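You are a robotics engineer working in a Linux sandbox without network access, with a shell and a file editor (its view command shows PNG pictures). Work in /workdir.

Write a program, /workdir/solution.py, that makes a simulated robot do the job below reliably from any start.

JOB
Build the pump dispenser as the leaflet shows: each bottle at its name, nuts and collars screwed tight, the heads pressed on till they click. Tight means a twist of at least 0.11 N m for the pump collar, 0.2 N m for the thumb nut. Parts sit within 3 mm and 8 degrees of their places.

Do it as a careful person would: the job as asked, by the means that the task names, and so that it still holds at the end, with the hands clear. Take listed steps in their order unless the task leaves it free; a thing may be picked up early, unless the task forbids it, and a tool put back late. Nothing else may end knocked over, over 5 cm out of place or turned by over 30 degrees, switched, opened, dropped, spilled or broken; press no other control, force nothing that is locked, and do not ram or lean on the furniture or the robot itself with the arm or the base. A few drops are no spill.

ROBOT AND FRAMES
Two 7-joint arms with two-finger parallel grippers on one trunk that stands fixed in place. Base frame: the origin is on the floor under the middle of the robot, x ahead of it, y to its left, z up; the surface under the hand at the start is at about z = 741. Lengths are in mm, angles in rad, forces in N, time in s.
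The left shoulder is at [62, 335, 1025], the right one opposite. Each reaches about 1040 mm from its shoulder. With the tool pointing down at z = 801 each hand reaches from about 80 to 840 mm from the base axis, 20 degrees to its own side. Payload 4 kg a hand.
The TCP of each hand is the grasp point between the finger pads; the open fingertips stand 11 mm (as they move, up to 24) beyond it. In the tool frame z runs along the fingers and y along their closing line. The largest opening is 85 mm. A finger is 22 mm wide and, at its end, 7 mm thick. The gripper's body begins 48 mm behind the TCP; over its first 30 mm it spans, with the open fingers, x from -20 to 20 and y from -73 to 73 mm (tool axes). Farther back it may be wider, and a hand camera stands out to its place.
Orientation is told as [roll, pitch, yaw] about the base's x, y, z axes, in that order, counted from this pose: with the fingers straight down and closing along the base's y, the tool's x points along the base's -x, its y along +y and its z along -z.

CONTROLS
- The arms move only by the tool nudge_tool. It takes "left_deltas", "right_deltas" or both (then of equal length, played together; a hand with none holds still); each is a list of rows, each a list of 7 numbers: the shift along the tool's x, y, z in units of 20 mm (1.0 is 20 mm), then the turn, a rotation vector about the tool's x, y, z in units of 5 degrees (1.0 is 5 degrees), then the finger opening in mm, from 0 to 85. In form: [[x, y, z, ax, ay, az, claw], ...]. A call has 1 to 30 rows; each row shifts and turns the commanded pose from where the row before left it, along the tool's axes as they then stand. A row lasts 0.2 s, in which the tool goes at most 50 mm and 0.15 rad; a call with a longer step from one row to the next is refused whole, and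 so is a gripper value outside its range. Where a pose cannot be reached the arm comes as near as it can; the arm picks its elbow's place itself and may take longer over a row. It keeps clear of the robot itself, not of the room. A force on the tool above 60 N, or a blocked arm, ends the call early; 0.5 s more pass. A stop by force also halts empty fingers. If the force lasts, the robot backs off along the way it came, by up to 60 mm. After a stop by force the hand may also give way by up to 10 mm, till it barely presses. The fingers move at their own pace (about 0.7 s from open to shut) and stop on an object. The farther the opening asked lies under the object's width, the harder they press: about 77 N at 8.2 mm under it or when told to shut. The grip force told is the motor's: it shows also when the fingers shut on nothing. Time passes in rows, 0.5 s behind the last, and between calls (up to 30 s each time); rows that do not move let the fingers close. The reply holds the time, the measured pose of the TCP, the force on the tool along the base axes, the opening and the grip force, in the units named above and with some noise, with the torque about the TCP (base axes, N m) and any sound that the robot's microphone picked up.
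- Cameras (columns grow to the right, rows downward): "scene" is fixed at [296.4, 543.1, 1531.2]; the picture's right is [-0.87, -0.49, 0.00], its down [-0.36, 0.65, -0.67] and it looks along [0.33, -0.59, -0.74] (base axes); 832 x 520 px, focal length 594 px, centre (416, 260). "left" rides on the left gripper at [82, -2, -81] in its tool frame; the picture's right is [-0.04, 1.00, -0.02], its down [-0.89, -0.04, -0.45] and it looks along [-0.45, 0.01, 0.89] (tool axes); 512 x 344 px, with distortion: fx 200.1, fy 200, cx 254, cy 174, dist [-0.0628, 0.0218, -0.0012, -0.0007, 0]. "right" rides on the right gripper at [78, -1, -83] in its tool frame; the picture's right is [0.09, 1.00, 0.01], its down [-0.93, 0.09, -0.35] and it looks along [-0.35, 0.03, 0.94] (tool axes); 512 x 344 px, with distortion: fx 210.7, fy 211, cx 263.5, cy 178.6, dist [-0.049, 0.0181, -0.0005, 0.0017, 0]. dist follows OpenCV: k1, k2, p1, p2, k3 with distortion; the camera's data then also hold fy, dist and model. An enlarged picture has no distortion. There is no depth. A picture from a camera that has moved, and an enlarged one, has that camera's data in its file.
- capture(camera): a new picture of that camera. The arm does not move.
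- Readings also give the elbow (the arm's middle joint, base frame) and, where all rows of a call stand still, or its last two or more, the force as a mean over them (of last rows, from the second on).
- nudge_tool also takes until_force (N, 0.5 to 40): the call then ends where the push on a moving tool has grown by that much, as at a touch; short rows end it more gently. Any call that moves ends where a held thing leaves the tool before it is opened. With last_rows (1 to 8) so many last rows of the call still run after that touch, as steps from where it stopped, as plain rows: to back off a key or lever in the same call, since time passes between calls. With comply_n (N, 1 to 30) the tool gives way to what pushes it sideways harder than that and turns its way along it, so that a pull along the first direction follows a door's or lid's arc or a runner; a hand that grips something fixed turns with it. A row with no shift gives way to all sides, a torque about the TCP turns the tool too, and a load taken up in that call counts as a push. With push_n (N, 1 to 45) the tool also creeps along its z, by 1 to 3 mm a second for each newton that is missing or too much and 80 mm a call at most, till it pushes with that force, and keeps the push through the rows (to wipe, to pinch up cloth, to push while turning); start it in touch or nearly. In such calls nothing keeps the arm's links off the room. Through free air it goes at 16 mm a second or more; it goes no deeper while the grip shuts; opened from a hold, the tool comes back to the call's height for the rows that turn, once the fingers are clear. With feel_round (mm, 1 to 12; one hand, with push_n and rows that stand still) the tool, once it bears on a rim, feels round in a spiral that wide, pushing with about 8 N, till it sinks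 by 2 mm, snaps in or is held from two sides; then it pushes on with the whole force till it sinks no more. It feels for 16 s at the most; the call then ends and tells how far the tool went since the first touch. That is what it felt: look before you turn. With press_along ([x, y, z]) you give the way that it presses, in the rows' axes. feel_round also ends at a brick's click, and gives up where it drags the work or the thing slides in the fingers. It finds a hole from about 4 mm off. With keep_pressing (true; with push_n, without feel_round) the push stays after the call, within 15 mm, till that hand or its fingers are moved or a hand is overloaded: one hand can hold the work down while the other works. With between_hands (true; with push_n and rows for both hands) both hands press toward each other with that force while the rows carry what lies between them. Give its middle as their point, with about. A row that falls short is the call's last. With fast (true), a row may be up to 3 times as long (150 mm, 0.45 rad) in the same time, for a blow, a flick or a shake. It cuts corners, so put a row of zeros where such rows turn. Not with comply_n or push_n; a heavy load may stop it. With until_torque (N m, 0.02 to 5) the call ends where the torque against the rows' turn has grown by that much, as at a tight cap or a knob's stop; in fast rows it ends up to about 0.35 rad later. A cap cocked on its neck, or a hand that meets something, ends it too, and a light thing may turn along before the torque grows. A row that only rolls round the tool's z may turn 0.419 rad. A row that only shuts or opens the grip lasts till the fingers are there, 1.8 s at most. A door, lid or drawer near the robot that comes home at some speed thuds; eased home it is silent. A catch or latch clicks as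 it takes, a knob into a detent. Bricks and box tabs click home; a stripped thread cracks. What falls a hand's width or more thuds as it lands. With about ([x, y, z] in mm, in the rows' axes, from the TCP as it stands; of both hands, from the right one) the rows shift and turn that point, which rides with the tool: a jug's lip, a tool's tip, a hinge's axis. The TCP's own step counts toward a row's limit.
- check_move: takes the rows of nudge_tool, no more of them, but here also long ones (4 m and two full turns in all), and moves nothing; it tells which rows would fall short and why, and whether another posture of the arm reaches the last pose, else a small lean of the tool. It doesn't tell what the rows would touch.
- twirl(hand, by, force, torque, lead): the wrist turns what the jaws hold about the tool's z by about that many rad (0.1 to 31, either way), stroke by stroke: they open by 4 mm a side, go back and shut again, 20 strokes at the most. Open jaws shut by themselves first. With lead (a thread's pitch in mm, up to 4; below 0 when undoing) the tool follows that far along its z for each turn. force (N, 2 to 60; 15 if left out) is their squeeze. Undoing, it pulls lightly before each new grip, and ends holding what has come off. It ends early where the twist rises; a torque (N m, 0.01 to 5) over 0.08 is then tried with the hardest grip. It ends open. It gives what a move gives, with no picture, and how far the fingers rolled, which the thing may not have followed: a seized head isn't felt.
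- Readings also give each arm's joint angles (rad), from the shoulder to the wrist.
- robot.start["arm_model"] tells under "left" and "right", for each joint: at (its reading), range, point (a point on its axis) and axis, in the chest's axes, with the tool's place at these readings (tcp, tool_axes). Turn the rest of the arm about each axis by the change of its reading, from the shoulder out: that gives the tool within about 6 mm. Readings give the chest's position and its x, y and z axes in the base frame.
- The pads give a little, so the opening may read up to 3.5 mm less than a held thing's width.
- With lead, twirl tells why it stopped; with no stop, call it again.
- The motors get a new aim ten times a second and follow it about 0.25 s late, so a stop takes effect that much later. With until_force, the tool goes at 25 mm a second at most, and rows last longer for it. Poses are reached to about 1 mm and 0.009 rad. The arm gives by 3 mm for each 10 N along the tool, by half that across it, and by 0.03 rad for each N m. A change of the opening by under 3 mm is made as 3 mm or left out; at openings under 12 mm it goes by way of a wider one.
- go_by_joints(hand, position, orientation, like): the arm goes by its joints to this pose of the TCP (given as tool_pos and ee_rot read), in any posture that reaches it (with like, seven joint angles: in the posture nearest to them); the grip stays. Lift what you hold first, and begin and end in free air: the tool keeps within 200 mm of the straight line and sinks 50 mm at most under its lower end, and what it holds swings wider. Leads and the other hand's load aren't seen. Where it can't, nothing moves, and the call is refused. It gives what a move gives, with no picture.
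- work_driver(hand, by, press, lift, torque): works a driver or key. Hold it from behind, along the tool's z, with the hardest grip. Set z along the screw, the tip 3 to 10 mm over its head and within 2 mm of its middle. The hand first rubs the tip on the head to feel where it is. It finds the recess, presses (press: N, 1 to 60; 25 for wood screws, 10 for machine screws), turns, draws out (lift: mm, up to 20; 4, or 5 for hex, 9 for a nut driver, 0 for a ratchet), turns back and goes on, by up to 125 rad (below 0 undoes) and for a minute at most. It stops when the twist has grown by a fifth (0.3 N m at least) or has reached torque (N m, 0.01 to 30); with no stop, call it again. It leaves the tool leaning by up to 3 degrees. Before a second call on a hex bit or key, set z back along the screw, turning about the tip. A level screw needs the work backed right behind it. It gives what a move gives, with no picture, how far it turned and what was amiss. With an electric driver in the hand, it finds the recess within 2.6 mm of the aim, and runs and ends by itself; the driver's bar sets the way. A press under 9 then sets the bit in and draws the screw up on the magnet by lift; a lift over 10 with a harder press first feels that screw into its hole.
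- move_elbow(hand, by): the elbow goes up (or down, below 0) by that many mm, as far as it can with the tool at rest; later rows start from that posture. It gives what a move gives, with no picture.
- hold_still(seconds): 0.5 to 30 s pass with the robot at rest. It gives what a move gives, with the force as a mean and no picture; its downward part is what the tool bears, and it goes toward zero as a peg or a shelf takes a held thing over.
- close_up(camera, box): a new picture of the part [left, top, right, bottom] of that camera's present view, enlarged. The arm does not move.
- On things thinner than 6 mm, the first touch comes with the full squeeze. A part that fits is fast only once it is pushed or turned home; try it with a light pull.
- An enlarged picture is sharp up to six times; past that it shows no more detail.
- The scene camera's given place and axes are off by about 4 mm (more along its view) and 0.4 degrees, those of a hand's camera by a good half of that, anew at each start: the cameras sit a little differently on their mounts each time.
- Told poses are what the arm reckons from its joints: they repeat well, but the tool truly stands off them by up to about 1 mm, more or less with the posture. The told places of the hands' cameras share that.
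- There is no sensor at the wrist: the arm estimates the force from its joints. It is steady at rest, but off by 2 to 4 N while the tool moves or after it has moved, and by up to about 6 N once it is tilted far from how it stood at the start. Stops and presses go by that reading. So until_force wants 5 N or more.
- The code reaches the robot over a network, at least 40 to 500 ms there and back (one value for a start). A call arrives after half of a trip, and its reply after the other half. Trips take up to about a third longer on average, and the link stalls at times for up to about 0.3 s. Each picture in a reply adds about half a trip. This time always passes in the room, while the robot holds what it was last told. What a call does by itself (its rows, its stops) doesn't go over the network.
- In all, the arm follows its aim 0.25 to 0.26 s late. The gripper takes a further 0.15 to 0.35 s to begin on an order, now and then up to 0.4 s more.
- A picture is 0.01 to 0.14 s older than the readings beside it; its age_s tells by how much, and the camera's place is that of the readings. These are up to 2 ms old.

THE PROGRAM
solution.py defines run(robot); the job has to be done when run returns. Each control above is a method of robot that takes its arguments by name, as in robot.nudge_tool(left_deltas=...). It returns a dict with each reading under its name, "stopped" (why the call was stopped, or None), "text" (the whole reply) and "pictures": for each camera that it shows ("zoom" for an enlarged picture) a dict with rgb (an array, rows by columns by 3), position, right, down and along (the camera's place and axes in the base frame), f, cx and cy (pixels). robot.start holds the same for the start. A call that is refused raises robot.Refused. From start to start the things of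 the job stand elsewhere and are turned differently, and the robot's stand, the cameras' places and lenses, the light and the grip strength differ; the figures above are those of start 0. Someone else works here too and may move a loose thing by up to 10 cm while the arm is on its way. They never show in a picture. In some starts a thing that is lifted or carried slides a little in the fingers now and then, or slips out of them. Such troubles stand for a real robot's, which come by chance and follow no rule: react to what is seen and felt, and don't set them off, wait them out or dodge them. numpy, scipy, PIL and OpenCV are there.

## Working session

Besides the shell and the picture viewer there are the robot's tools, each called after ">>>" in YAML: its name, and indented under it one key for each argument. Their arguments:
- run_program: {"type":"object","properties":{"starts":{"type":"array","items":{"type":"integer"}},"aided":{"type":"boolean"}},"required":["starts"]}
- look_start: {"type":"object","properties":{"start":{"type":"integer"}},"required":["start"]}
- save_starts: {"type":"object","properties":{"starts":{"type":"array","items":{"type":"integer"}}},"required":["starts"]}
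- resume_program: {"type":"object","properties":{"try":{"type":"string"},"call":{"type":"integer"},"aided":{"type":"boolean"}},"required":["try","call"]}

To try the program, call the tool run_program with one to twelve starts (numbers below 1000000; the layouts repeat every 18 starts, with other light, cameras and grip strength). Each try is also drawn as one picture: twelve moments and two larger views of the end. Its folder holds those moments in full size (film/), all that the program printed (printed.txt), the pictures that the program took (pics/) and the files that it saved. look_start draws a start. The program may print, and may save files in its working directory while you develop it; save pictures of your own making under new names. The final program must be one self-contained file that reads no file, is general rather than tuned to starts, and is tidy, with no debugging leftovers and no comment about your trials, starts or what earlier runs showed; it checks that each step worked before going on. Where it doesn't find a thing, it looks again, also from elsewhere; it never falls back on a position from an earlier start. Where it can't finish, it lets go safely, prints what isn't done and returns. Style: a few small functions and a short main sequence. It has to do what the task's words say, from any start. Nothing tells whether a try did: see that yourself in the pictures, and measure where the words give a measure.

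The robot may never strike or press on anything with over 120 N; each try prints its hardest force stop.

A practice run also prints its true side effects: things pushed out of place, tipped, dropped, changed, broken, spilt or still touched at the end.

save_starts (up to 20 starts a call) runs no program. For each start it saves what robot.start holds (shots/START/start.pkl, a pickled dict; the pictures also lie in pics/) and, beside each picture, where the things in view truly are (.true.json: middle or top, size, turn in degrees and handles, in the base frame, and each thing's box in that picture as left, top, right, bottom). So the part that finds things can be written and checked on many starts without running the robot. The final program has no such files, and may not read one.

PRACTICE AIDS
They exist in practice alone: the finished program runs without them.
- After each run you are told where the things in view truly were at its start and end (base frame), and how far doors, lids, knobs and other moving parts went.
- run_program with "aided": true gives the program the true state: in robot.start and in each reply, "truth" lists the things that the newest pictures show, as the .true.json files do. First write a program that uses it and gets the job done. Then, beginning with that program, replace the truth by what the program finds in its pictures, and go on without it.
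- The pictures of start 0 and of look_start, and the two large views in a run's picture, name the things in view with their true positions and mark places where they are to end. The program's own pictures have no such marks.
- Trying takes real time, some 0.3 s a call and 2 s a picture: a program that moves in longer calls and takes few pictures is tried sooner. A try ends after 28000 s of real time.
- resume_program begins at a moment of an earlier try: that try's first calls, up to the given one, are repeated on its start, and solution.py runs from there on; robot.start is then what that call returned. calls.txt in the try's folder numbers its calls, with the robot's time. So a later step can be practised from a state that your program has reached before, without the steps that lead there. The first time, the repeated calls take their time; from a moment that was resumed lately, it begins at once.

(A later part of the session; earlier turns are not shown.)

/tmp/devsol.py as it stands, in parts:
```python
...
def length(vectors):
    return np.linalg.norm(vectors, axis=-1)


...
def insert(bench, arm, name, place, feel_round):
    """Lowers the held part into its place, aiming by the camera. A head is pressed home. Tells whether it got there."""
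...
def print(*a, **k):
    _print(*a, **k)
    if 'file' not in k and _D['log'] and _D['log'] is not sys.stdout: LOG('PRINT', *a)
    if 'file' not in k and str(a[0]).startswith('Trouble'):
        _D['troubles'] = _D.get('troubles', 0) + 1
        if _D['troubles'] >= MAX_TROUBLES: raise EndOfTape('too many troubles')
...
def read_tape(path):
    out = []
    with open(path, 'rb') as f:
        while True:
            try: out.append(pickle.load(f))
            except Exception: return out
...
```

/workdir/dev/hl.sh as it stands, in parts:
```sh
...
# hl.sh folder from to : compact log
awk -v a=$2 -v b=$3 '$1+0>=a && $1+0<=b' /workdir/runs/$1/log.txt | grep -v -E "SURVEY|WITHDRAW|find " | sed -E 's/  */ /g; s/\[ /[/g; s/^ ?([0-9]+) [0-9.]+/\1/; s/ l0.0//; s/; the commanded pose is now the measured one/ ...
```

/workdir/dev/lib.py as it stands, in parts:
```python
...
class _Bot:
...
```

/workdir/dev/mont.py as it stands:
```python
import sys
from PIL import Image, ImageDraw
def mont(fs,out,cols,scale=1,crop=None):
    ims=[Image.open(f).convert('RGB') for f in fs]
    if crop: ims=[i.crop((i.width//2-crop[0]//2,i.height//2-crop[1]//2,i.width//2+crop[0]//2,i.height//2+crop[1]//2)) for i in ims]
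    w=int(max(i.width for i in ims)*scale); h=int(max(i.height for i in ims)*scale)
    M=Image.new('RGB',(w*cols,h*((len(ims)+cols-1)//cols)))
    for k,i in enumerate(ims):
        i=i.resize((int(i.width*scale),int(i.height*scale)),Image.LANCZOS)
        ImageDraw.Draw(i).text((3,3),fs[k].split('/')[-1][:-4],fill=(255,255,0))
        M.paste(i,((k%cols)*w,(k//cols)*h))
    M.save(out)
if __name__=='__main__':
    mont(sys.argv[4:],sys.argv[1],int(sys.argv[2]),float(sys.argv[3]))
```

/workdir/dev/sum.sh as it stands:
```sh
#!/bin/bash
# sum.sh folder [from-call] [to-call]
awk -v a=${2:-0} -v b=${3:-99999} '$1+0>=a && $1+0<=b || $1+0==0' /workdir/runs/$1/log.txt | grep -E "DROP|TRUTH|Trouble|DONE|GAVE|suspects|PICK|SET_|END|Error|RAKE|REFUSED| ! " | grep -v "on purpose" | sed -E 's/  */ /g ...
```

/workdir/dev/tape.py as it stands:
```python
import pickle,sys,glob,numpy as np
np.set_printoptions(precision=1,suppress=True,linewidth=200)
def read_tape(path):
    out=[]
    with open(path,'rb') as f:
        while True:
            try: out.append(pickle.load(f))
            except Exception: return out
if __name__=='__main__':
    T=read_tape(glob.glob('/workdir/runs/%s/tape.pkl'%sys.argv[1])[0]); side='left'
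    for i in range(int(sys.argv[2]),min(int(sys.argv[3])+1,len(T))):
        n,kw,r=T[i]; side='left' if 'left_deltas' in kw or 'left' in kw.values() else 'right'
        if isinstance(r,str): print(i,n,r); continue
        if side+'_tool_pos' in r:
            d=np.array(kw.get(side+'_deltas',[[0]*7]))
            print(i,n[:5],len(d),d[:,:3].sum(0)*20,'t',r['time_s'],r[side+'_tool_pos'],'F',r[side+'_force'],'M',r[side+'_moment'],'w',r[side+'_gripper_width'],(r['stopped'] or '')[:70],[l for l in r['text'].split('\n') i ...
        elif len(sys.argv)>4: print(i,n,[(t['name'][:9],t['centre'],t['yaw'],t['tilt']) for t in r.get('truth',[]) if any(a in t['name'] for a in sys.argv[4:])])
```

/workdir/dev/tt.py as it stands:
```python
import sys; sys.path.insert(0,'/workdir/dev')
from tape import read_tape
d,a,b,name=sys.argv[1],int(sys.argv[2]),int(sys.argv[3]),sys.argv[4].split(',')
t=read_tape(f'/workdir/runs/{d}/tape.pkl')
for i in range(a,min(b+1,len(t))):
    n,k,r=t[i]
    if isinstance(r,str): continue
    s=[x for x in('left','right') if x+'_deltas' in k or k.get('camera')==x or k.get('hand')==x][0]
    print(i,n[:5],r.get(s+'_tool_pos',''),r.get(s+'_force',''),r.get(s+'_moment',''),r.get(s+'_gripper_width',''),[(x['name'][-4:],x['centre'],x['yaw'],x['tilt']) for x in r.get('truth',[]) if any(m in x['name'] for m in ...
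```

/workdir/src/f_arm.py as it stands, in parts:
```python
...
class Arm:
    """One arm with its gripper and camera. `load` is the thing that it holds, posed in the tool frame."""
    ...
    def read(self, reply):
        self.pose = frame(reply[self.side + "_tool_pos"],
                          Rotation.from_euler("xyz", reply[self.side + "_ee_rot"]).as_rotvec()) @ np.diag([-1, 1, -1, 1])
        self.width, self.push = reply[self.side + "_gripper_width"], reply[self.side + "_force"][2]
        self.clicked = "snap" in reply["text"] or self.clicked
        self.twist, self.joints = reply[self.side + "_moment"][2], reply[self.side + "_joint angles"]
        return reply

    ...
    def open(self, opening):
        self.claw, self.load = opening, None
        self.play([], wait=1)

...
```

>>> run_program:
  starts: [1002,1003,1005,1006,1008,1011]
  aided: true

```text
start 1002: the program ran to its end; ended at 1965 s after 619 calls; force stops 0; side effects: none; picture: runs/046_start1002/film.png
truly, at the start (base frame, mm): dispenser stand middle [712.0, 81.0, 795.0], turned -101.0 degrees; shampoo refill bottle middle [595.0, 439.0, 790.0], turned -135.0 degrees; dip tube pump middle [852.0, -134.0, 804.0], turned -19.0 degrees; conditioner refill bottle middle [692.0, 411.0, 790.0], turned -96.0 degrees; dip tube pump middle [848.0, -181.0, 804.0], turned 128.0 degrees; body wash refill bottle middle [724.0, 267.0, 790.0], turned -43.0 degrees; dip tube pump middle [843.0, -228.0, 804.0], turned -163.0 degrees; locking bar middle [503.0, 249.0, 743.0], turned 59.0 degrees; pump collar middle [742.0, -224.0, 742.0], turned -96.0 degrees; pump head middle [731.0, -164.0, 739.0], turned 127.0 degrees; pump collar middle [568.0, -77.0, 742.0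], turned -87.0 degrees; pump head middle [621.0, 240.0, 739.0], turned -80.0 degrees; pump collar middle [676.0, -203.0, 742.0], turned -88.0 degrees; pump head middle [453.0, -165.0, 739.0], turned -106.0 degrees; thumb nut middle [613.0, 299.0, 738.0], turned -63.0 degrees; thumb nut middle [468.0, -95.0, 738.0], turned -64.0 degrees
truly, at the end (base frame, mm): dispenser stand middle [680.0, 63.0, 795.0], turned -111.0 degrees; shampoo refill bottle middle [701.0, 119.0, 804.0], turned -111.0 degrees; dip tube pump middle [702.0, 119.0, 828.0], turned 15.0 degrees; conditioner refill bottle middle [680.0, 64.0, 804.0], turned -111.0 degrees; dip tube pump middle [681.0, 64.0, 828.0], turned 156.0 degrees; body wash refill bottle middle [659.0, 8.0, 804.0], turned -110.0 degrees; dip tube pump middle [659.0, 9.0, 828.0], turned -132.0 degrees; locking bar middle [680.0, 63.0, 842.0], turned 69.0 degrees; pump collar middle [659.0, 8.0, 858.0], turned 158.0 degrees; pump head middle [648.0, 13.0, 891.0], turned -110.0 degrees; pump collar middle [701.0, 119.0, 858.0], turned 153.0 degrees; pump head middle [691.0, 124.0, 890.0], turned -114.0 degrees; pump collar middle [680.0, 64.0, 858.0], turned 166.0 degrees; pump head middle [670.0, 68.0, 889.0], turned -111.0 degrees; thumb nut middle [720.0, 170.0, 853.0], turned -47.0 degrees; thumb nut middle [639.0, -43.0, 853.0], turned -68.0 degrees
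The dispenser is built.

start 1003: the program ran to its end; ended at 1544 s after 550 calls; force stops 0; side effects: none; picture: runs/046_start1003/film.png
truly, at the start (base frame, mm): dispenser stand middle [695.0, 36.0, 809.0], turned -103.0 degrees; shampoo refill bottle middle [662.0, 299.0, 804.0], turned -80.0 degrees; dip tube pump middle [827.0, -238.0, 818.0], turned -127.0 degrees; conditioner refill bottle middle [727.0, 363.0, 804.0], turned -67.0 degrees; dip tube pump middle [800.0, -275.0, 818.0], turned 69.0 degrees; body wash refill bottle middle [636.0, 427.0, 804.0], turned -124.0 degrees; dip tube pump middle [772.0, -312.0, 818.0], turned 85.0 degrees; locking bar middle [479.0, 155.0, 763.0], turned 94.0 degrees; pump collar middle [571.0, -108.0, 757.0], turned -64.0 degrees; pump head middle [479.0, -97.0, 754.0], turned -75.0 degrees; pump collar middle [632.0, -133.0, 757.0], turned -119.0 degrees; pump head middle [673.0, -170.0, 754.0], turned -59.0 degrees; pump collar middle [648.0, -284.0, 757.0], turned -127.0 degrees; pump head middle [581.0, -336.0, 754.0], turned -85.0 degrees; thumb nut middle [615.0, 193.0, 754.0], turned -102.0 degrees; thumb nut middle [554.0, 181.0, 754.0], turned -83.0 degrees
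truly, at the end (base frame, mm): dispenser stand middle [685.0, 47.0, 809.0], turned -106.0 degrees; shampoo refill bottle middle [701.0, 101.0, 818.0], turned -106.0 degrees; conditioner refill bottle middle [685.0, 47.0, 818.0], turned -107.0 degrees; body wash refill bottle middle [669.0, -8.0, 818.0], turned -106.0 degrees; locking bar middle [685.0, 47.0, 855.0], turned 74.0 degrees; pump collar middle [701.0, 101.0, 870.0], turned -39.0 degrees; pump head middle [690.0, 104.0, 901.0], turned -106.0 degrees; pump collar middle [685.0, 47.0, 870.0], turned -98.0 degrees; pump head middle [674.0, 50.0, 901.0], turned -103.0 degrees; pump collar middle [669.0, -8.0, 870.0], turned -87.0 degrees; pump head middle [658.0, -5.0, 901.0], turned -104.0 degrees; thumb nut middle [715.0, 154.0, 866.0], turned -137.0 degrees; thumb nut middle [654.0, -60.0, 866.0], turned -109.0 degrees; bar rest middle [462.0, 158.0, 753.0], turned -82.0 degrees
The dispenser is built.

start 1005: the program ran to its end; ended at 1645 s after 591 calls; force stops 0; side effects: none; picture: runs/046_start1005/film.png
truly, at the start (base frame, mm): dispenser stand middle [716.0, -114.0, 799.0], turned -123.0 degrees; shampoo refill bottle middle [838.0, 254.0, 795.0], turned -137.0 degrees; dip tube pump middle [752.0, -370.0, 808.0], turned 170.0 degrees; conditioner refill bottle middle [831.0, 55.0, 795.0], turned -85.0 degrees; dip tube pump middle [748.0, -414.0, 808.0], turned 28.0 degrees; body wash refill bottle middle [738.0, 237.0, 795.0], turned -73.0 degrees; dip tube pump middle [744.0, -458.0, 808.0], turned 99.0 degrees; locking bar middle [504.0, 84.0, 755.0], turned -130.0 degrees; pump collar middle [543.0, -165.0, 749.0], turned -107.0 degrees; pump head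 middle [556.0, -286.0, 747.0], turned -126.0 degrees; pump collar middle [692.0, 54.0, 749.0], turned -97.0 degrees; pump head middle [752.0, -297.0, 747.0], turned -169.0 degrees; pump collar middle [694.0, -317.0, 749.0], turned -94.0 degrees; pump head middle [654.0, -442.0, 747.0], turned -120.0 degrees; thumb nut middle [469.0, -272.0, 746.0], turned -152.0 degrees; thumb nut middle [713.0, 125.0, 746.0], turned -143.0 degrees
truly, at the end (base frame, mm): dispenser stand middle [637.0, -95.0, 799.0], turned -100.0 degrees; shampoo refill bottle middle [648.0, -40.0, 808.0], turned -100.0 degrees; dip tube pump middle [647.0, -40.0, 830.0], turned -160.0 degrees; conditioner refill bottle middle [638.0, -94.0, 808.0], turned -100.0 degrees; dip tube pump middle [638.0, -94.0, 830.0], turned 53.0 degrees; body wash refill bottle middle [628.0, -149.0, 808.0], turned -100.0 degrees; dip tube pump middle [628.0, -149.0, 830.0], turned 125.0 degrees; locking bar middle [638.0, -95.0, 844.0], turned -100.0 degrees; pump collar middle [638.0, -94.0, 859.0], turned -139.0 degrees; pump head middle [636.0, -37.0, 888.0], turned -102.0 degrees; pump collar middle [648.0, -40.0, 859.0], turned -54.0 degrees; pump head middle [627.0, -92.0, 888.0], turned -101.0 degrees; pump collar middle [628.0, -149.0, 859.0], turned -81.0 degrees; pump head middle [618.0, -147.0, 890.0], turned -100.0 degrees; thumb nut middle [618.0, -200.0, 854.0], turned -151.0 degrees; thumb nut middle [656.0, 11.0, 854.0], turned -127.0 degrees
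The dispenser is built.

start 1006: the program ran to its end; ended at 1827 s after 642 calls; force stops 0; side effects: none; picture: runs/046_start1006/film.png
truly, at the start (base frame, mm): dispenser stand middle [715.0, -82.0, 805.0], turned -110.0 degrees; shampoo refill bottle middle [836.0, 314.0, 800.0], turned 126.0 degrees; dip tube pump middle [749.0, -324.0, 814.0], turned 87.0 degrees; conditioner refill bottle middle [787.0, 202.0, 800.0], turned -99.0 degrees; dip tube pump middle [734.0, -370.0, 814.0], turned 67.0 degrees; body wash refill bottle middle [803.0, 87.0, 800.0], turned 93.0 degrees; dip tube pump middle [720.0, -415.0, 814.0], turned 117.0 degrees; locking bar middle [594.0, 135.0, 756.0], turned -104.0 degrees; pump collar middle [666.0, -266.0, 750.0], turned -94.0 degrees; pump head middle [668.0, 144.0, 748.0], turned 35.0 degrees; pump collar middle [504.0, -350.0, 750.0], turned -106.0 degrees; pump head middle [588.0, -282.0, 748.0], turned -95.0 degrees; pump collar middle [630.0, -415.0, 750.0], turned -106.0 degrees; pump head middle [701.0, 237.0, 748.0], turned 22.0 degrees; thumb nut middle [637.0, -312.0, 747.0], turned -112.0 degrees; thumb nut middle [474.0, -171.0, 747.0], turned -110.0 degrees
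truly, at the end (base frame, mm): dispenser stand middle [678.0, -66.0, 805.0], turned -93.0 degrees; shampoo refill bottle middle [680.0, -6.0, 814.0], turned 87.0 degrees; conditioner refill bottle middle [678.0, -66.0, 814.0], turned -94.0 degrees; dip tube pump middle [679.0, -67.0, 838.0], turned 89.0 degrees; body wash refill bottle middle [675.0, -126.0, 814.0], turned 87.0 degrees; locking bar middle [677.0, -66.0, 853.0], turned -93.0 degrees; pump collar middle [680.0, -6.0, 869.0], turned -112.0 degrees; pump head middle [666.0, -66.0, 901.0], turned -92.0 degrees; pump collar middle [678.0, -66.0, 869.0], turned -79.0 degrees; pump head middle [663.0, -126.0, 901.0], turned -94.0 degrees; pump collar middle [675.0, -126.0, 869.0], turned -49.0 degrees; pump head middle [668.0, -7.0, 901.0], turned -90.0 degrees; thumb nut middle [672.0, -182.0, 864.0], turned -160.0 degrees; thumb nut middle [684.0, 50.0, 864.0], turned -116.0 degrees; pump rack middle [735.0, -370.0, 795.0], turned -108.0 degrees
Trouble: the nut 1 is not where it was
The dispenser is built.

start 1008: the program ran to its end; ended at 2151 s after 734 calls; force stops 0; side effects: none; picture: runs/046_start1008/film.png
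truly, at the start (base frame, mm): dispenser stand middle [711.0, -32.0, 808.0], turned -106.0 degrees; shampoo refill bottle middle [660.0, 350.0, 803.0], turned -121.0 degrees; dip tube pump middle [787.0, -313.0, 818.0], turned -95.0 degrees; conditioner refill bottle middle [782.0, 160.0, 803.0], turned -114.0 degrees; dip tube pump middle [769.0, -359.0, 818.0], turned -54.0 degrees; body wash refill bottle middle [714.0, 253.0, 803.0], turned -79.0 degrees; dip tube pump middle [751.0, -405.0, 818.0], turned 135.0 degrees; locking bar middle [566.0, 177.0, 756.0], turned 87.0 degrees; pump collar middle [713.0, 161.0, 752.0], turned -94.0 degrees; pump head middle [665.0, -248.0, 749.0], turned -147.0 degrees; pump collar middle [494.0, -212.0, 752.0], turned -114.0 degrees; pump head middle [586.0, -272.0, 749.0], turned -64.0 degrees; pump collar middle [666.0, -389.0, 752.0], turned -101.0 degrees; pump head middle [633.0, 207.0, 749.0], turned 74.0 degrees; thumb nut middle [769.0, -239.0, 748.0], turned -106.0 degrees; thumb nut middle [515.0, -122.0, 748.0], turned -97.0 degrees
truly, at the end (base frame, mm): dispenser stand middle [689.0, -44.0, 808.0], turned -104.0 degrees; shampoo refill bottle middle [703.0, 17.0, 818.0], turned -104.0 degrees; dip tube pump middle [703.0, 16.0, 843.0], turned -68.0 degrees; conditioner refill bottle middle [689.0, -44.0, 818.0], turned -104.0 degrees; dip tube pump middle [688.0, -45.0, 843.0], turned -30.0 degrees; body wash refill bottle middle [675.0, -105.0, 818.0], turned -104.0 degrees; dip tube pump middle [676.0, -105.0, 843.0], turned 164.0 degrees; locking bar middle [690.0, -43.0, 858.0], turned 76.0 degrees; pump collar middle [703.0, 17.0, 874.0], turned -88.0 degrees; pump head middle [676.0, -41.0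, 908.0], turned -107.0 degrees; pump collar middle [689.0, -44.0, 874.0], turned -109.0 degrees; pump head middle [663.0, -102.0, 908.0], turned -103.0 degrees; pump collar middle [675.0, -105.0, 874.0], turned -115.0 degrees; pump head middle [690.0, 18.0, 908.0], turned -102.0 degrees; thumb nut middle [661.0, -160.0, 870.0], turned 147.0 degrees; thumb nut middle [718.0, 73.0, 870.0], turned 155.0 degrees
Trouble: the bottle 3 does not go into its place
Trouble: the collar is no longer held
The dispenser is built.

start 1011: the program ran to its end; ended at 1708 s after 599 calls; force stops 0; side effects: none; picture: runs/046_start1011/film.png
truly, at the start (base frame, mm): dispenser stand middle [720.0, -82.0, 804.0], turned -100.0 degrees; shampoo refill bottle middle [647.0, 239.0, 799.0], turned -68.0 degrees; dip tube pump middle [765.0, -317.0, 815.0], turned 87.0 degrees; conditioner refill bottle middle [741.0, 176.0, 799.0], turned 75.0 degrees; dip tube pump middle [766.0, -368.0, 815.0], turned 14.0 degrees; body wash refill bottle middle [816.0, 130.0, 799.0], turned 91.0 degrees; dip tube pump middle [767.0, -419.0, 815.0], turned -177.0 degrees; locking bar middle [532.0, 168.0, 751.0], turned -90.0 degrees; pump collar middle [680.0, 124.0, 747.0], turned -61.0 degrees; pump head middle [520.0, -368.0, 744.0], turned -100.0 degrees; pump collar middle [680.0, -275.0, 747.0], turned -107.0 degrees; pump head middle [519.0, -314.0, 744.0], turned -72.0 degrees; pump collar middle [675.0, -406.0, 747.0], turned -95.0 degrees; pump head middle [642.0, 37.0, 744.0], turned 88.0 degrees; thumb nut middle [486.0, -113.0, 743.0], turned -84.0 degrees; thumb nut middle [581.0, -201.0, 743.0], turned -87.0 degrees
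truly, at the end (base frame, mm): dispenser stand middle [675.0, -62.0, 804.0], turned -80.0 degrees; shampoo refill bottle middle [663.0, 0.0, 814.0], turned -80.0 degrees; conditioner refill bottle middle [675.0, -61.0, 814.0], turned 100.0 degrees; dip tube pump middle [674.0, -60.0, 840.0], turned 46.0 degrees; body wash refill bottle middle [687.0, -124.0, 814.0], turned 100.0 degrees; locking bar middle [676.0, -62.0, 856.0], turned -80.0 degrees; pump collar middle [663.0, 0.0, 872.0], turned 134.0 degrees; pump head middle [674.0, -128.0, 907.0], turned -79.0 degrees; pump collar middle [675.0, -61.0, 872.0], turned 82.0 degrees; pump head middle [661.0, -62.0, 906.0], turned -81.0 degrees; pump collar middle [687.0, -124.0, 872.0], turned 127.0 degrees; pump head middle [650.0, -3.0, 906.0], turned -79.0 degrees; thumb nut middle [653.0, 59.0, 867.0], turned -148.0 degrees; thumb nut middle [697.0, -182.0, 867.0], turned -142.0 degrees
The dispenser is built.
```

```bash
cd /workdir; for d in 046_start1002 046_start1005; do echo == $d; awk '/FIT_PART head 1/{p=1} p' runs/$d/log.txt | grep -v -E "hand head|true in|FIT_PART|see (bar|collar)|shut" | cut -c1-200 | sed -E 's/ +/ /g; s/stopped in row 2 \((left|right) hand\)://; s/; the commanded pose is now the measured one//'; python3 dev/tt.py $d 500 9999 head | grep close | tail -1; done; echo; for d in 046_start1008; do dev/sum.sh $d | grep -B2 -A3 Trouble; done
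```

```text
== 046_start1002
 491 1671.0 PICK_UP head 1 left side75 tilt7
 494 1681.7 see head@[632.5 241.7 732.8] y-78.8 l0.0 moved [ 0.7 -0.1 0. ] 4.2 share 0.75
 496 1686.4 feel False off [-0.2 -0.2 -0.1] push 2.5
 502 1694.8 INSERT left head 1 -60 True
 510 1707.3 feel True off [0.4 0.1 6.5] push 2.2
 511 1724.8 round ['the left tool went since the first touch: [5.4, 3.6, 0.7]']
 517 1739.7 nudges [+4 z918.1 F13] [+4 z918.0 F17] [+4 z916.6 F22] [+4 z916.3 F26]
 517 1739.7 ! nudge_tool None ['heard: snap']
 524 1750.2 nudges [-5 z911.4 F15] [-3 z911.3 F10] [-3 z911.4 F7]
 524 1750.2 TRUTH pump head [693.0, 127.0, 890.0] yaw -113.0 tilt 2
 524 1750.2 see head@[703.5 121.3 882.3] y-112.7 l0.0 moved [-6.3 0.9 0. ] -2.3 share 0.72
 524 1750.2 PICK_UP head 2 left side75 tilt7
 526 1755.5 see head@[ 464.2 -168.4 732.8] y-106.8 l0.0 moved [-0.9 -0.5 0. ] -0.5 share 0.78
 528 1760.1 feel False off [0.2 0.4 0.4] push -0.1
 534 1768.2 INSERT left head 2 0 True
 542 1781.5 feel True off [0.8 0.4 6.5] push 3.1
 543 1799.0 round ['the left tool went since the first touch: [1.6, 1.9, -0.7]']
 550 1815.8 nudges [+4 z916.3 F13] [+4 z916.2 F18] [+4 z914.6 F21] [+4 z914.6 F26]
 550 1815.8 ! nudge_tool None ['heard: snap']
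 558 1827.2 nudges [+4 z910.3 F26 SNAP] [-6 z909.9 F17] [-4 z909.9 F12] [-3 z910.0 F9] [-3 z910.0 F6]
 558 1827.2 see head@[682.8 65.8 882.3] y-109.2 l0.0 moved [-1.3 -1.2 0. ] 1.0 share 0.79
 558 1827.2 PICK_UP head 3 right side120 tilt7
 561 1837.1 see head@[ 721.6 -170.9 732.8] y125.7 l0.0 moved [ 1.3 -0.8 0. ] -0.1 share 0.79
 563 1841.6 feel False off [ 0.3 0.4 -0. ] push 0.5
 567 1846.8 INSERT right head 3 60 True
 575 1863.0 feel True off [0.9 0.4 5.2] push 0.7
 576 1880.5 round ['the right tool went since the first touch: [-0.3, -0.4, -0.5]']
 582 1895.3 nudges [+4 z915.7 F13] [+4 z914.7 F17] [+4 z913.2 F19] [+4 z912.8 F24]
 582 1895.3 ! nudge_tool None ['heard: snap']
 589 1904.9 nudges [-4 z909.7 F14] [-3 z909.7 F9] [-3 z909.7 F5]
 589 1904.9 TRUTH pump head [649.0, 15.0, 892.0] yaw -117.0 tilt 10
 589 1904.9 see head@[661.3 10.9 882.3] y-117.0 l0.0 moved [-4.6 -0.5 0. ] -7.0 share 0.67
 589 1904.9 AIM_NOZZLE head 3 60
 589 1904.9 STEADY_STAND left head@[661.3 10.9 882.3] y-117.0 l0.0
 593 1918.0 feel True off [ 0.1 0.4 29.5] push 1.8
 599 1929.0 nudges [+4 z771.0 F6] [+4 z771.0 F12] [+4 z771.0 F18] [+4 z770.9 F23]
 599 1929.0 see head@[660.9 11. 882.3] y-116.9 l0.0 moved [-0.4 0.1 0. ] 0.0 share 0.62
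 601 1933.5 feel False off [-0.4 0.3 0.7] push 0.2
 615 1953.1 nudges [-5 z771.0 F16] [-4 z771.0 F11] [-3 z771.0 F7]
 616 1953.1 see head@[660.2 10.6 882.3] y-107.9 l0.0 moved [-0. -2.6 0. ] 9.9 share 0.72
 616 1953.1 PARK
 616 1953.1 WITHDRAW
 619 1964.4 PRINT The dispenser is built.
 619 1964.4 END real 3171
616 close     [('head', [648.0, 13.0, 891.0], -110.0, 7), ('head', [691.0, 124.0, 890.0], -114.0, 1), ('head', [670.0, 68.0, 889.0], -111.0, 1)]
== 046_start1005
 494 1434.8 PICK_UP head 1 right side120 tilt0
 497 1442.9 see head@[ 565.1 -293.3 738.3] y-124.3 l0.0 moved [-0.6 -0.2 0. ] 2.2 share 0.79
 499 1447.4 feel False off [-0.2 -0.1 -0.3] push 0.7
 503 1451.8 INSERT right head 1 -60 True
 511 1464.3 feel True off [0.5 0.6 5.8] push 0.3
 512 1481.6 round ['the right tool went since the first touch: [-4.5, -1.3, -1.6]']
 517 1490.7 nudges [+4 z910.3 F11] [+4 z910.0 F16] [+4 z908.7 F18]
 517 1490.7 ! nudge_tool None ['heard: snap']
 524 1499.3 nudges [+4 z906.6 F20 SNAP] [-5 z905.7 F14] [-3 z905.8 F9] [-3 z905.9 F6]
 524 1499.3 see head@[646.5 -41.2 879.7] y-100.5 l0.0 moved [ 2.6 -0.9 0. ] -0.1 share 0.83
 524 1499.3 PICK_UP head 2 right side120 tilt15
 526 1505.3 see head@[ 754.1 -308.4 738.3] y-167.1 l0.0 moved [-0.6 0.7 0. ] 4.0 share 0.80
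 528 1509.1 feel False off [ 0.4 0.7 -0.4] push -0.8
 534 1516.2 INSERT right head 2 0 True
 541 1527.6 feel False off [1.4 0.2 5.2] push 5.9
 542 1544.5 round ['the right tool went since the first touch: [3.0, 1.7, -0.1]']
 548 1558.0 nudges [+4 z914.2 F13] [+4 z914.1 F18] [+4 z913.2 F21] [+4 z913.1 F26]
 548 1558.0 ! nudge_tool None ['heard: snap']
 555 1567.1 nudges [-5 z908.7 F15] [-3 z908.7 F10] [-3 z908.6 F6]
 555 1567.1 see head@[638.5 -95.2 879.7] y-101.3 l0.0 moved [-3.6 -0.9 0. ] -1.0 share 0.87
 555 1567.1 PICK_UP head 3 right side105 tilt7
 557 1572.8 see head@[ 663.6 -448.5 738.3] y-120.5 l0.0 moved [-0.9 0.1 0. ] -2.1 share 0.80
 559 1576.6 feel False off [-0.4 -1. 0.5] push -0.9
 565 1583.8 INSERT right head 3 60 True
 573 1596.5 feel True off [0.4 0.2 6.1] push 0.7
 574 1613.8 round ['the right tool went since the first touch: [1.4, 2.2, -0.6]']
 581 1628.7 nudges [+4 z913.3 F14] [+4 z912.3 F17] [+4 z912.3 F22] [+4 z910.8 F26]
 581 1628.7 ! nudge_tool None ['heard: snap']
 588 1638.0 nudges [+4 z907.2 F26 SNAP] [-6 z907.3 F18] [-4 z907.3 F10] [-3 z907.3 F6]
 588 1638.0 see head@[ 629.9 -149.2 879.7] y-98.6 l0.0 moved [-2. -1.3 0. ] 1.7 share 0.69
 588 1638.0 PARK
 588 1638.0 WITHDRAW
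 591 1644.5 PRINT The dispenser is built.
 591 1644.5 END real 2591
588 close     [('head', [636.0, -37.0, 888.0], -102.0, 0), ('head', [627.0, -92.0, 888.0], -101.0, 1), ('head', [618.0, -147.0, 890.0], -100.0, 7)]

97 PICK_UP bottle 3 left side-120 tilt15
140 SET_DOWN left
146 PRINT Trouble: the bottle 3 does not go into its place
184 suspects 44s bottle@[711. 255 740] y-92 l0.0 0.68 | bottle@[711. 255 740] y87 l0.0 0.67 
191 suspects 36s bottle@[710 255 740] y86 l0.0 0.77 | bottle@[710 255 740] y86 l0.0 0.77 
191 PICK_UP bottle 3 left side-150 tilt15
--
468 PICK_UP collar 2 left side-45 tilt15
525 PICK_UP collar 3 right side15 tilt15
532 PRINT Trouble: the collar is no longer held
537 TRUTH pump collar [607, -343, 752] yaw -92 tilt 0
572 suspects 17s collar@[ 606. -343 740] y0.0 l0.0 0.67 | collar@[ 606. -343 740] y0.0 l0.0 0.67 
578 suspects 7s collar@[ 606 -343 740] y0.0 l0.0 0.60 | collar@[ 606 -343 740] y0.0 l0.0 0.59 
```

```bash
cd /workdir; cat > dev/ht.py <<'E'
exec(open('/workdir/dev/lib.py').read())
import re
for d in sys.argv[1:]:
    t=read_tape(f'/workdir/runs/{d}/tape.pkl'); L=open(f'/workdir/runs/{d}/log.txt').read().split('\n')
    for j,l in enumerate(L):
        if 'heard: snap' not in l: continue
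        i=int(l.split()[0]); pick=[x for x in L[:j] if 'PICK_UP head' in x][-1].split()[4:]; s=pick[1]; r=t[i][2]
        k=next(k for k in range(i,len(t)) if t[k][0]=='close_up'); p=np.array(r[s+'_tool_pos'])
        h=min((x for x in t[k][2]['truth'] if 'head' in x['name']),key=lambda x:length(np.array(x['centre'])[:2]-p[:2]))
        arm=Arm(_Bot(t),s); arm.read(r); f=np.array(r[s+'_force']); m=np.array(r[s+'_moment'])
        o=next(k for k in range(i,len(t)) if t[k][1].get(s+'_deltas',[[0]])[-1][-1]>0); f2=np.array(t[o-1][2][s+'_force'])
        if h['tilt']>=int(os.environ.get('MIN',0)) or f[2]>20: print(d[:3],d[9:],i,*pick,'TILT',h['tilt'],'F tool',(f@arm.pose[:3,:3]).round(),'release',(f2@arm.pose[:3,:3]).round(),'w',r[s+'_gripper_width'])
        else: print('.',end='')
E
MIN=2 python3 dev/ht.py $(ls runs | grep -E '^0(39|40|42|43|46)')
```

```text
...039 33 524 1 right side120 tilt0 TILT 2 F tool [ -6.   4. -12.] release [-3.  3. -4.] w 20.8
.039 33 571 3 right side120 tilt7 TILT 2 F tool [ -1.   8. -16.] release [ 1.  8. -6.] w 20.8
...039 43 556 1 left side60 tilt7 TILT 0 F tool [ -4.  -3. -24.] release [-2. -1. -8.] w 21.6
039 43 589 2 right side120 tilt0 TILT 0 F tool [ -2.  -5. -21.] release [-1. -4. -6.] w 21.6
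...040 44 566 3 right side105 tilt0 TILT 0 F tool [  1.  -3. -27.] release [ 4. -4. -6.] w 21.6
....040 46 546 2 right side120 tilt7 TILT 0 F tool [  4.   1. -20.] release [ 5.  1. -6.] w 21.1
040 46 571 3 right side90 tilt0 TILT 2 F tool [ 1.  1. -1.] release [ 1.  1. -1.] w 21.1
040 47 560 1 left side105 tilt7 TILT 0 F tool [  4.  -3. -27.] release [ 3. -1. -5.] w 23.9
040 47 596 2 left side60 tilt7 TILT 0 F tool [  1.   1. -28.] release [ 1. -0. -6.] w 23.9
040 47 632 3 right side90 tilt7 TILT 0 F tool [  2.   0. -27.] release [ 1. -1. -8.] w 24.3
040 49 503 1 left side75 tilt7 TILT 1 F tool [  1.  -2. -31.] release [ 3. -3. -7.] w 21.8
040 49 538 2 right side120 tilt15 TILT 1 F tool [  4.  -1. -29.] release [ 2. -2. -6.] w 21.8
040 49 570 3 right side120 tilt7 TILT 1 F tool [ -4.   0. -31.] release [-2. -2. -8.] w 21.8
040 50 507 1 right side120 tilt0 TILT 0 F tool [  2.  -1. -23.] release [ 4. -1. -5.] w 21.1
040 50 542 2 left side105 tilt38 TILT 4 F tool [ 14.  -4. -25.] release [ 5.  2. -5.] w 21.1
040 50 573 3 right side90 tilt0 TILT 3 F tool [  1.  -4. -22.] release [ 4. -4. -6.] w 21.1
...042 55 807 1 left side75 tilt7 TILT 0 F tool [  3. -10. -28.] release [ 4. -4. -6.] w 20.9
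042 55 924 2 left side60 tilt15 TILT 1 F tool [  3.   0. -30.] release [ 3.  1. -5.] w 20.9
042 55 981 3 right side75 tilt7 TILT 0 F tool [  2.  -2. -26.] release [ 4. -3. -7.] w 20.9
.........043 56 593 1 right side105 tilt7 TILT 0 F tool [  2.  -4. -22.] release [ 3. -3. -6.] w 24.1
.043 56 655 3 right side105 tilt0 TILT 1 F tool [  2.  -2. -21.] release [ 3. -3. -6.] w 24.1
..043 57 567 3 right side90 tilt0 TILT 3 F tool [ -2.   6. -13.] release [ 0.  5. -5.] w 24.0
.043 58 572 2 right side105 tilt7 TILT 2 F tool [ -3.  -2. -16.] release [-3. -3. -8.] w 23.9
.043 74 500 1 left side-30 tilt45 TILT 1 F tool [ 18.   9. -19.] release [ 4.  5. -5.] w 24.4
.043 74 563 3 right side105 tilt0 TILT 1 F tool [ -6.   2. -22.] release [-2.  2. -6.] w 24.0
046 1002 517 1 left side75 tilt7 TILT 2 F tool [ -3.  10. -21.] release [-2.  9. -7.] w 22.1
046 1002 550 2 left side75 tilt7 TILT 1 F tool [ -1.   3. -26.] release [ 2.  1. -6.] w 22.3
046 1002 582 3 right side120 tilt7 TILT 10 F tool [ -5.   5. -20.] release [-2.  2. -6.] w 22.1
....046 1005 548 2 right side120 tilt15 TILT 1 F tool [ -1.   3. -22.] release [-1.  1. -7.] w 20.7
046 1005 581 3 right side105 tilt7 TILT 7 F tool [ -4.   6. -27.] release [-0.  4. -6.] w 20.7
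....046 1008 693 2 right side105 tilt7 TILT 0 F tool [  4.   1. -22.] release [ 2.  0. -8.] w 23.1
046 1008 725 3 right side90 tilt0 TILT 0 F tool [ -2.  -0. -23.] release [ 0. -1. -8.] w 23.7
...
```

```bash
cd /workdir && python3 dev/tt.py 046_start1002 568 589 head | cut -c1-130; python3 dev/mont.py /tmp/a.png 4 0.75 $(ls runs/046_start1002/pics/*zoom.png | tail -7) $(ls runs/046_start1005/pics/*zoom.png | tail -1)
```

```text
568 nudge [629.1, 4.2, 931.2] [-0.3, -0.6, 0.2] [0.19, -0.03, 0.02] 22.3 
569 close     [('head', [618.0, 8.0, 911.0], -109.0, 0), ('head', [693.0, 127.0, 890.0], -113.0, 2), ('head', [673.0, 71.0, 889.0]
570 close     [('head', [618.0, 8.0, 911.0], -109.0, 0), ('head', [693.0, 127.0, 890.0], -113.0, 2), ('head', [673.0, 71.0, 889.0]
571 close     [('head', [618.0, 8.0, 911.0], -109.0, 0), ('head', [693.0, 127.0, 890.0], -113.0, 2), ('head', [673.0, 71.0, 889.0]
572 nudge [659.1, 11.2, 926.3] [2.1, 0.8, -1.3] [-0.25, 0.37, -0.1] 22.3 
573 nudge [660.1, 11.7, 925.5] [1.3, 0.1, -1.9] [0.06, 0.15, -0.05] 22.3 
574 nudge [659.2, 12.5, 925.3] [2.3, 1.1, -1.3] [-0.1, 0.33, -0.02] 22.3 
575 nudge [660.4, 12.0, 916.0] [3.1, 0.9, 0.7] [-0.15, 0.57, -0.02] 22.3 
576 nudge [660.1, 11.5, 915.6] [-8.1, -2.8, 8.5] [-0.26, 0.24, -0.11] 22.3 
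577 nudge [661.1, 11.2, 915.7] [-9.4, -4.2, 13.3] [-0.25, 0.34, -0.09] 22.3 
578 nudge [661.8, 11.3, 914.7] [-7.9, -5.1, 17.2] [-0.27, 0.4, 0.0] 22.3 
579 nudge [662.2, 11.1, 913.2] [-5.4, -2.5, 14.4] [-0.27, 0.27, -0.02] 22.1 
580 nudge [662.3, 11.1, 913.2] [-7.2, -3.7, 19.3] [-0.28, 0.29, -0.01] 22.1 
581 nudge [662.7, 11.2, 912.8] [-8.2, -4.7, 23.6] [-0.27, 0.35, -0.01] 22.1 
582 nudge [663.1, 11.3, 909.7] [-7.7, -5.1, 18.7] [-0.19, 0.25, -0.08] 22.1 
583 nudge [663.1, 11.3, 909.7] [-6.3, -4.1, 13.7] [-0.2, 0.18, -0.09] 22.1 
584 nudge [663.1, 11.3, 909.7] [-4.4, -3.1, 8.8] [-0.15, 0.16, -0.07] 22.1 
585 nudge [663.1, 11.3, 909.7] [-3.1, -2.1, 5.3] [-0.15, 0.11, -0.06] 22.1 
586 nudge [663.3, 11.4, 909.7] [-0.2, -0.9, -1.0] [0.12, 0.04, 0.1] 37.7 
587 nudge [663.3, 12.3, 939.8] [-0.5, -0.1, -1.2] [0.06, -0.03, -0.14] 37.7 
588 nudge [631.4, 10.5, 949.5] [2.3, 0.6, -1.7] [-0.01, 0.42, 0.0] 37.7 
589 close     [('head', [649.0, 15.0, 892.0], -117.0, 10), ('head', [691.0, 124.0, 890.0], -114.0, 1), ('head', [670.0, 68.0, 889.
```

View /tmp/a.png

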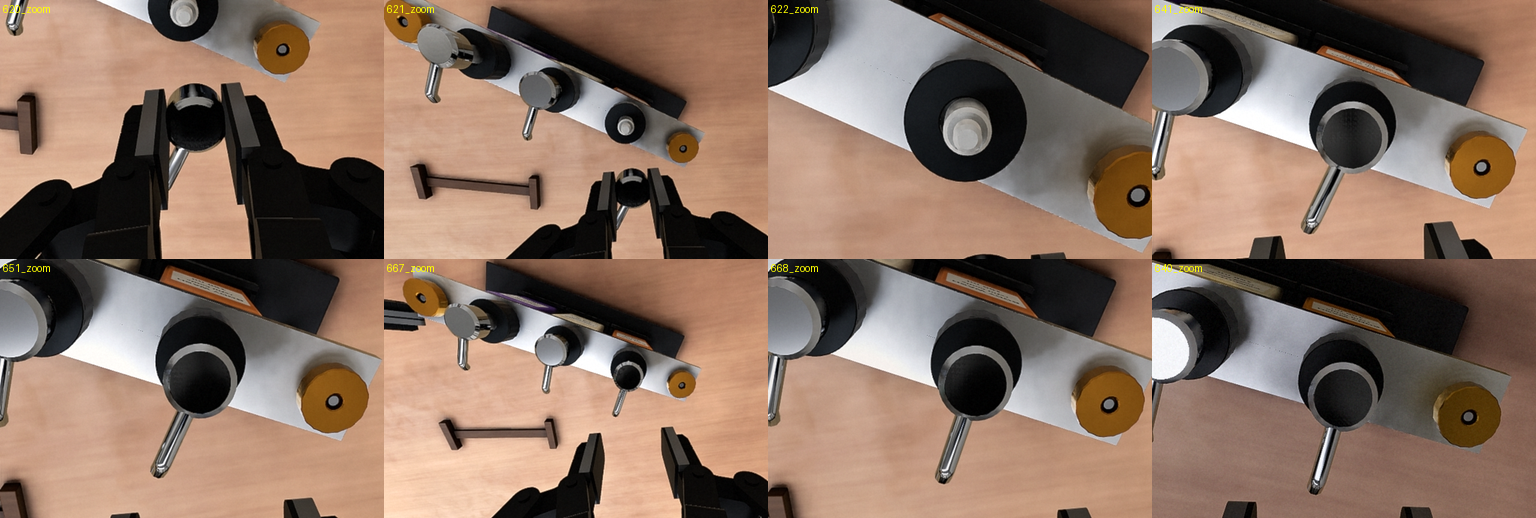

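```bash
cd /workdir && python3 - <<'E'
import sys; sys.path.insert(0,'dev')
from tape import read_tape
for d,a,xy in(('046_start1002',565,(655,12)),('046_start1005',560,(625,-148)),('040_start50',530,None)):
    t=read_tape(f'runs/{d}/tape.pkl')
    for i in range(a,len(t)):
        n,k,r=t[i]
        if n=='close_up': print(d,i,[(x['name'][:9],x['centre'],x['yaw'],x['tilt']) for x in r['truth'] if ('pump' in x['name'] and 'rack' not in x['name'] and xy and abs(x['centre'][1]-xy[1])<20) or (not xy and 'head' in x['name'])])
print([x for x in t[-5][2]['truth'] if 'head' in x['name']][0])
E
python3 dev/tt.py 046_start1002 600 608 head | cut -c1-100; python3 dev/tt.py 046_start1005 572 585 head | cut -c1-100; cat dev/x_turn.py
```

```text
046_start1002 569 [('dip tube ', [663.0, 10.0, 828.0], -142.0, 0), ('pump coll', [662.0, 10.0, 858.0], 157.0, 0), ('pump head', [618.0, 8.0, 911.0], -109.0, 0)]
046_start1002 570 [('dip tube ', [663.0, 10.0, 828.0], -142.0, 0), ('pump coll', [662.0, 10.0, 858.0], 157.0, 0), ('pump head', [618.0, 8.0, 911.0], -109.0, 0)]
046_start1002 571 [('dip tube ', [663.0, 10.0, 828.0], -142.0, 0), ('pump coll', [662.0, 10.0, 858.0], 157.0, 0), ('pump head', [618.0, 8.0, 911.0], -109.0, 0)]
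046_start1002 589 [('dip tube ', [659.0, 9.0, 828.0], -138.0, 0), ('pump coll', [659.0, 9.0, 858.0], 158.0, 0), ('pump head', [649.0, 15.0, 892.0], -117.0, 10)]
046_start1002 599 [('dip tube ', [659.0, 9.0, 828.0], -138.0, 0), ('pump coll', [659.0, 9.0, 858.0], 158.0, 0), ('pump head', [649.0, 15.0, 892.0], -117.0, 9)]
046_start1002 615 [('dip tube ', [659.0, 9.0, 828.0], -132.0, 0), ('pump coll', [659.0, 8.0, 858.0], 158.0, 0), ('pump head', [648.0, 13.0, 891.0], -110.0, 7)]
046_start1002 616 [('dip tube ', [659.0, 9.0, 828.0], -132.0, 0), ('pump coll', [659.0, 8.0, 858.0], 158.0, 0), ('pump head', [648.0, 13.0, 891.0], -110.0, 7)]
046_start1005 567 [('dip tube ', [627.0, -149.0, 830.0], 118.0, 0), ('pump coll', [627.0, -149.0, 859.0], -83.0, 0), ('pump head', [586.0, -150.0, 909.0], -100.0, 0)]
046_start1005 568 [('dip tube ', [627.0, -149.0, 830.0], 118.0, 0), ('pump coll', [627.0, -149.0, 859.0], -83.0, 0), ('pump head', [586.0, -150.0, 909.0], -100.0, 0)]
046_start1005 569 [('dip tube ', [627.0, -149.0, 830.0], 118.0, 0), ('pump coll', [627.0, -149.0, 859.0], -83.0, 0), ('pump head', [586.0, -150.0, 909.0], -100.0, 0)]
046_start1005 588 [('dip tube ', [628.0, -149.0, 830.0], 125.0, 0), ('pump coll', [628.0, -149.0, 859.0], -81.0, 0), ('pump head', [618.0, -147.0, 890.0], -100.0, 7)]
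040_start50 550 [('pump head', [632.0, -55.0, 883.0], -88.0, 0), ('pump head', [638.0, -112.0, 883.0], -84.0, 4), ('pump head', [683.0, -341.0, 740.0], -81.0, 0)]
040_start50 553 [('pump head', [632.0, -55.0, 883.0], -88.0, 0), ('pump head', [638.0, -112.0, 883.0], -84.0, 4), ('pump head', [683.0, -341.0, 740.0], -81.0, 0)]
040_start50 562 [('pump head', [632.0, -55.0, 883.0], -88.0, 0), ('pump head', [638.0, -112.0, 883.0], -84.0, 4), ('pump head', [608.0, -168.0, 904.0], -86.0, 0)]
040_start50 563 [('pump head', [632.0, -55.0, 883.0], -88.0, 0), ('pump head', [638.0, -112.0, 883.0], -84.0, 4), ('pump head', [608.0, -168.0, 904.0], -86.0, 0)]
040_start50 580 [('pump head', [634.0, -57.0, 883.0], -88.0, 0), ('pump head', [640.0, -113.0, 883.0], -84.0, 3), ('pump head', [642.0, -170.0, 884.0], -85.0, 3)]
{'name': 'pump head', 'centre': [634.0, -57.0, 883.0], 'size': [22.0, 45.0, 15.0], 'yaw': -88.0, 'tilt': 0, 'foot_top_z': [876.0, 891.0]}
600 nudge [660.7, 11.3, 940.0] [-0.5, -1.7, -0.1] [0.16, 0.08, 0.03] 37.7 
601 nudge [660.5, 11.3, 910.9] [0.3, 0.5, 0.2] [-0.06, 0.17, -0.03] 37.7 
602 nudge [661.1, 10.5, 910.0] [0.9, 0.6, -1.1] [-0.13, 0.26, 0.06] 37.7 
603 nudge [660.8, 11.0, 910.4] [0.7, -0.2, -0.7] [0.09, 0.22, -0.08] 37.7 
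604 nudge [661.1, 11.8, 910.2] [0.5, -1.0, -0.5] [0.18, 0.24, -0.03] 22.1 
605 nudge [660.5, 10.0, 910.3] [0.8, -1.1, 0.3] [0.19, 0.3, -0.11] 22.1 
606 nudge [661.2, 10.7, 910.0] [0.6, -1.2, 0.2] [0.16, 0.2, -0.14] 22.1 
607 nudge [661.4, 11.2, 910.5] [0.0, -0.1, -0.5] [0.04, 0.09, -0.1] 37.7 
608 nudge [657.5, 8.6, 945.1] [2.3, 1.3, -0.9] [-0.18, 0.49, -0.17] 37.7 
572 nudge [625.3, -150.4, 922.9] [2.0, 0.5, -0.5] [-0.18, 0.56, -0.21] 20.7 
573 nudge [626.0, -149.9, 914.1] [2.2, -0.1, 0.7] [-0.14, 0.58, -0.12] 20.7 
574 nudge [627.6, -147.3, 913.4] [-3.7, -2.8, 8.5] [-0.38, 0.38, -0.17] 20.7 
575 nudge [628.6, -147.6, 913.3] [-5.4, -4.0, 14.1] [-0.48, 0.51, -0.17] 20.7 
576 nudge [628.7, -147.8, 912.4] [-3.3, -4.1, 11.5] [-0.28, 0.46, -0.07] 20.7 
577 nudge [628.9, -147.7, 912.3] [-5.3, -4.9, 16.6] [-0.25, 0.5, -0.03] 20.7 
578 nudge [629.1, -147.8, 912.3] [-6.8, -5.7, 22.2] [-0.28, 0.55, -0.03] 20.7 
579 nudge [629.6, -147.9, 910.8] [-6.6, -5.9, 20.4] [-0.26, 0.6, -0.1] 20.7 
580 nudge [629.9, -148.0, 910.8] [-7.8, -6.6, 25.7] [-0.37, 0.68, -0.06] 20.7 
581 nudge [630.0, -148.0, 907.2] [-7.0, -6.2, 25.9] [-0.44, 0.46, -0.14] 20.7 
582 nudge [630.2, -147.7, 907.3] [-4.6, -6.1, 17.5] [-0.47, 0.46, -0.15] 20.7 
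583 nudge [630.0, -147.6, 907.3] [-2.1, -4.2, 10.2] [-0.43, 0.37, -0.14] 20.7 
584 nudge [629.9, -147.6, 907.3] [-0.8, -3.6, 5.9] [-0.39, 0.3, -0.12] 20.7 
585 nudge [629.7, -147.7, 907.3] [1.2, 0.5, -0.9] [-0.29, 0.33, -0.14] 37.2 
RESUME = ('040_start46', 575)
_ch = check_hold
def check_hold(arm):
    if arm.load.kind != 'head': _ch(arm)
def park(bench):
    helper, arm = bench.arms; name = 'head 3'; head = bench.things[name]
    def truth(l):
        arm.look(head.face, 80); LOG('CASE', l, [(t['name'][-4:], t['centre'], t['yaw'], t['tilt']) for t in _D['truth'] if abs(t['centre'][1] + 95) < 15 or 'stand' in t['name']])
    grip = grip_on(head, np.radians(75), 0)
    steady_stand(bench, helper, bench.things['collar 3'])
    reach_for(bench, arm, name, grip, 38); truth('before'); arm.shut()
    for k in range(10):
        arm.nudge(turn=-np.radians(1.5))
        if abs(arm.twist) > .6: break
    truth('turned'); arm.open(38); truth('open')
    arm.move(raised(arm.pose, 35), 10); release_stand(bench); truth('end')
```

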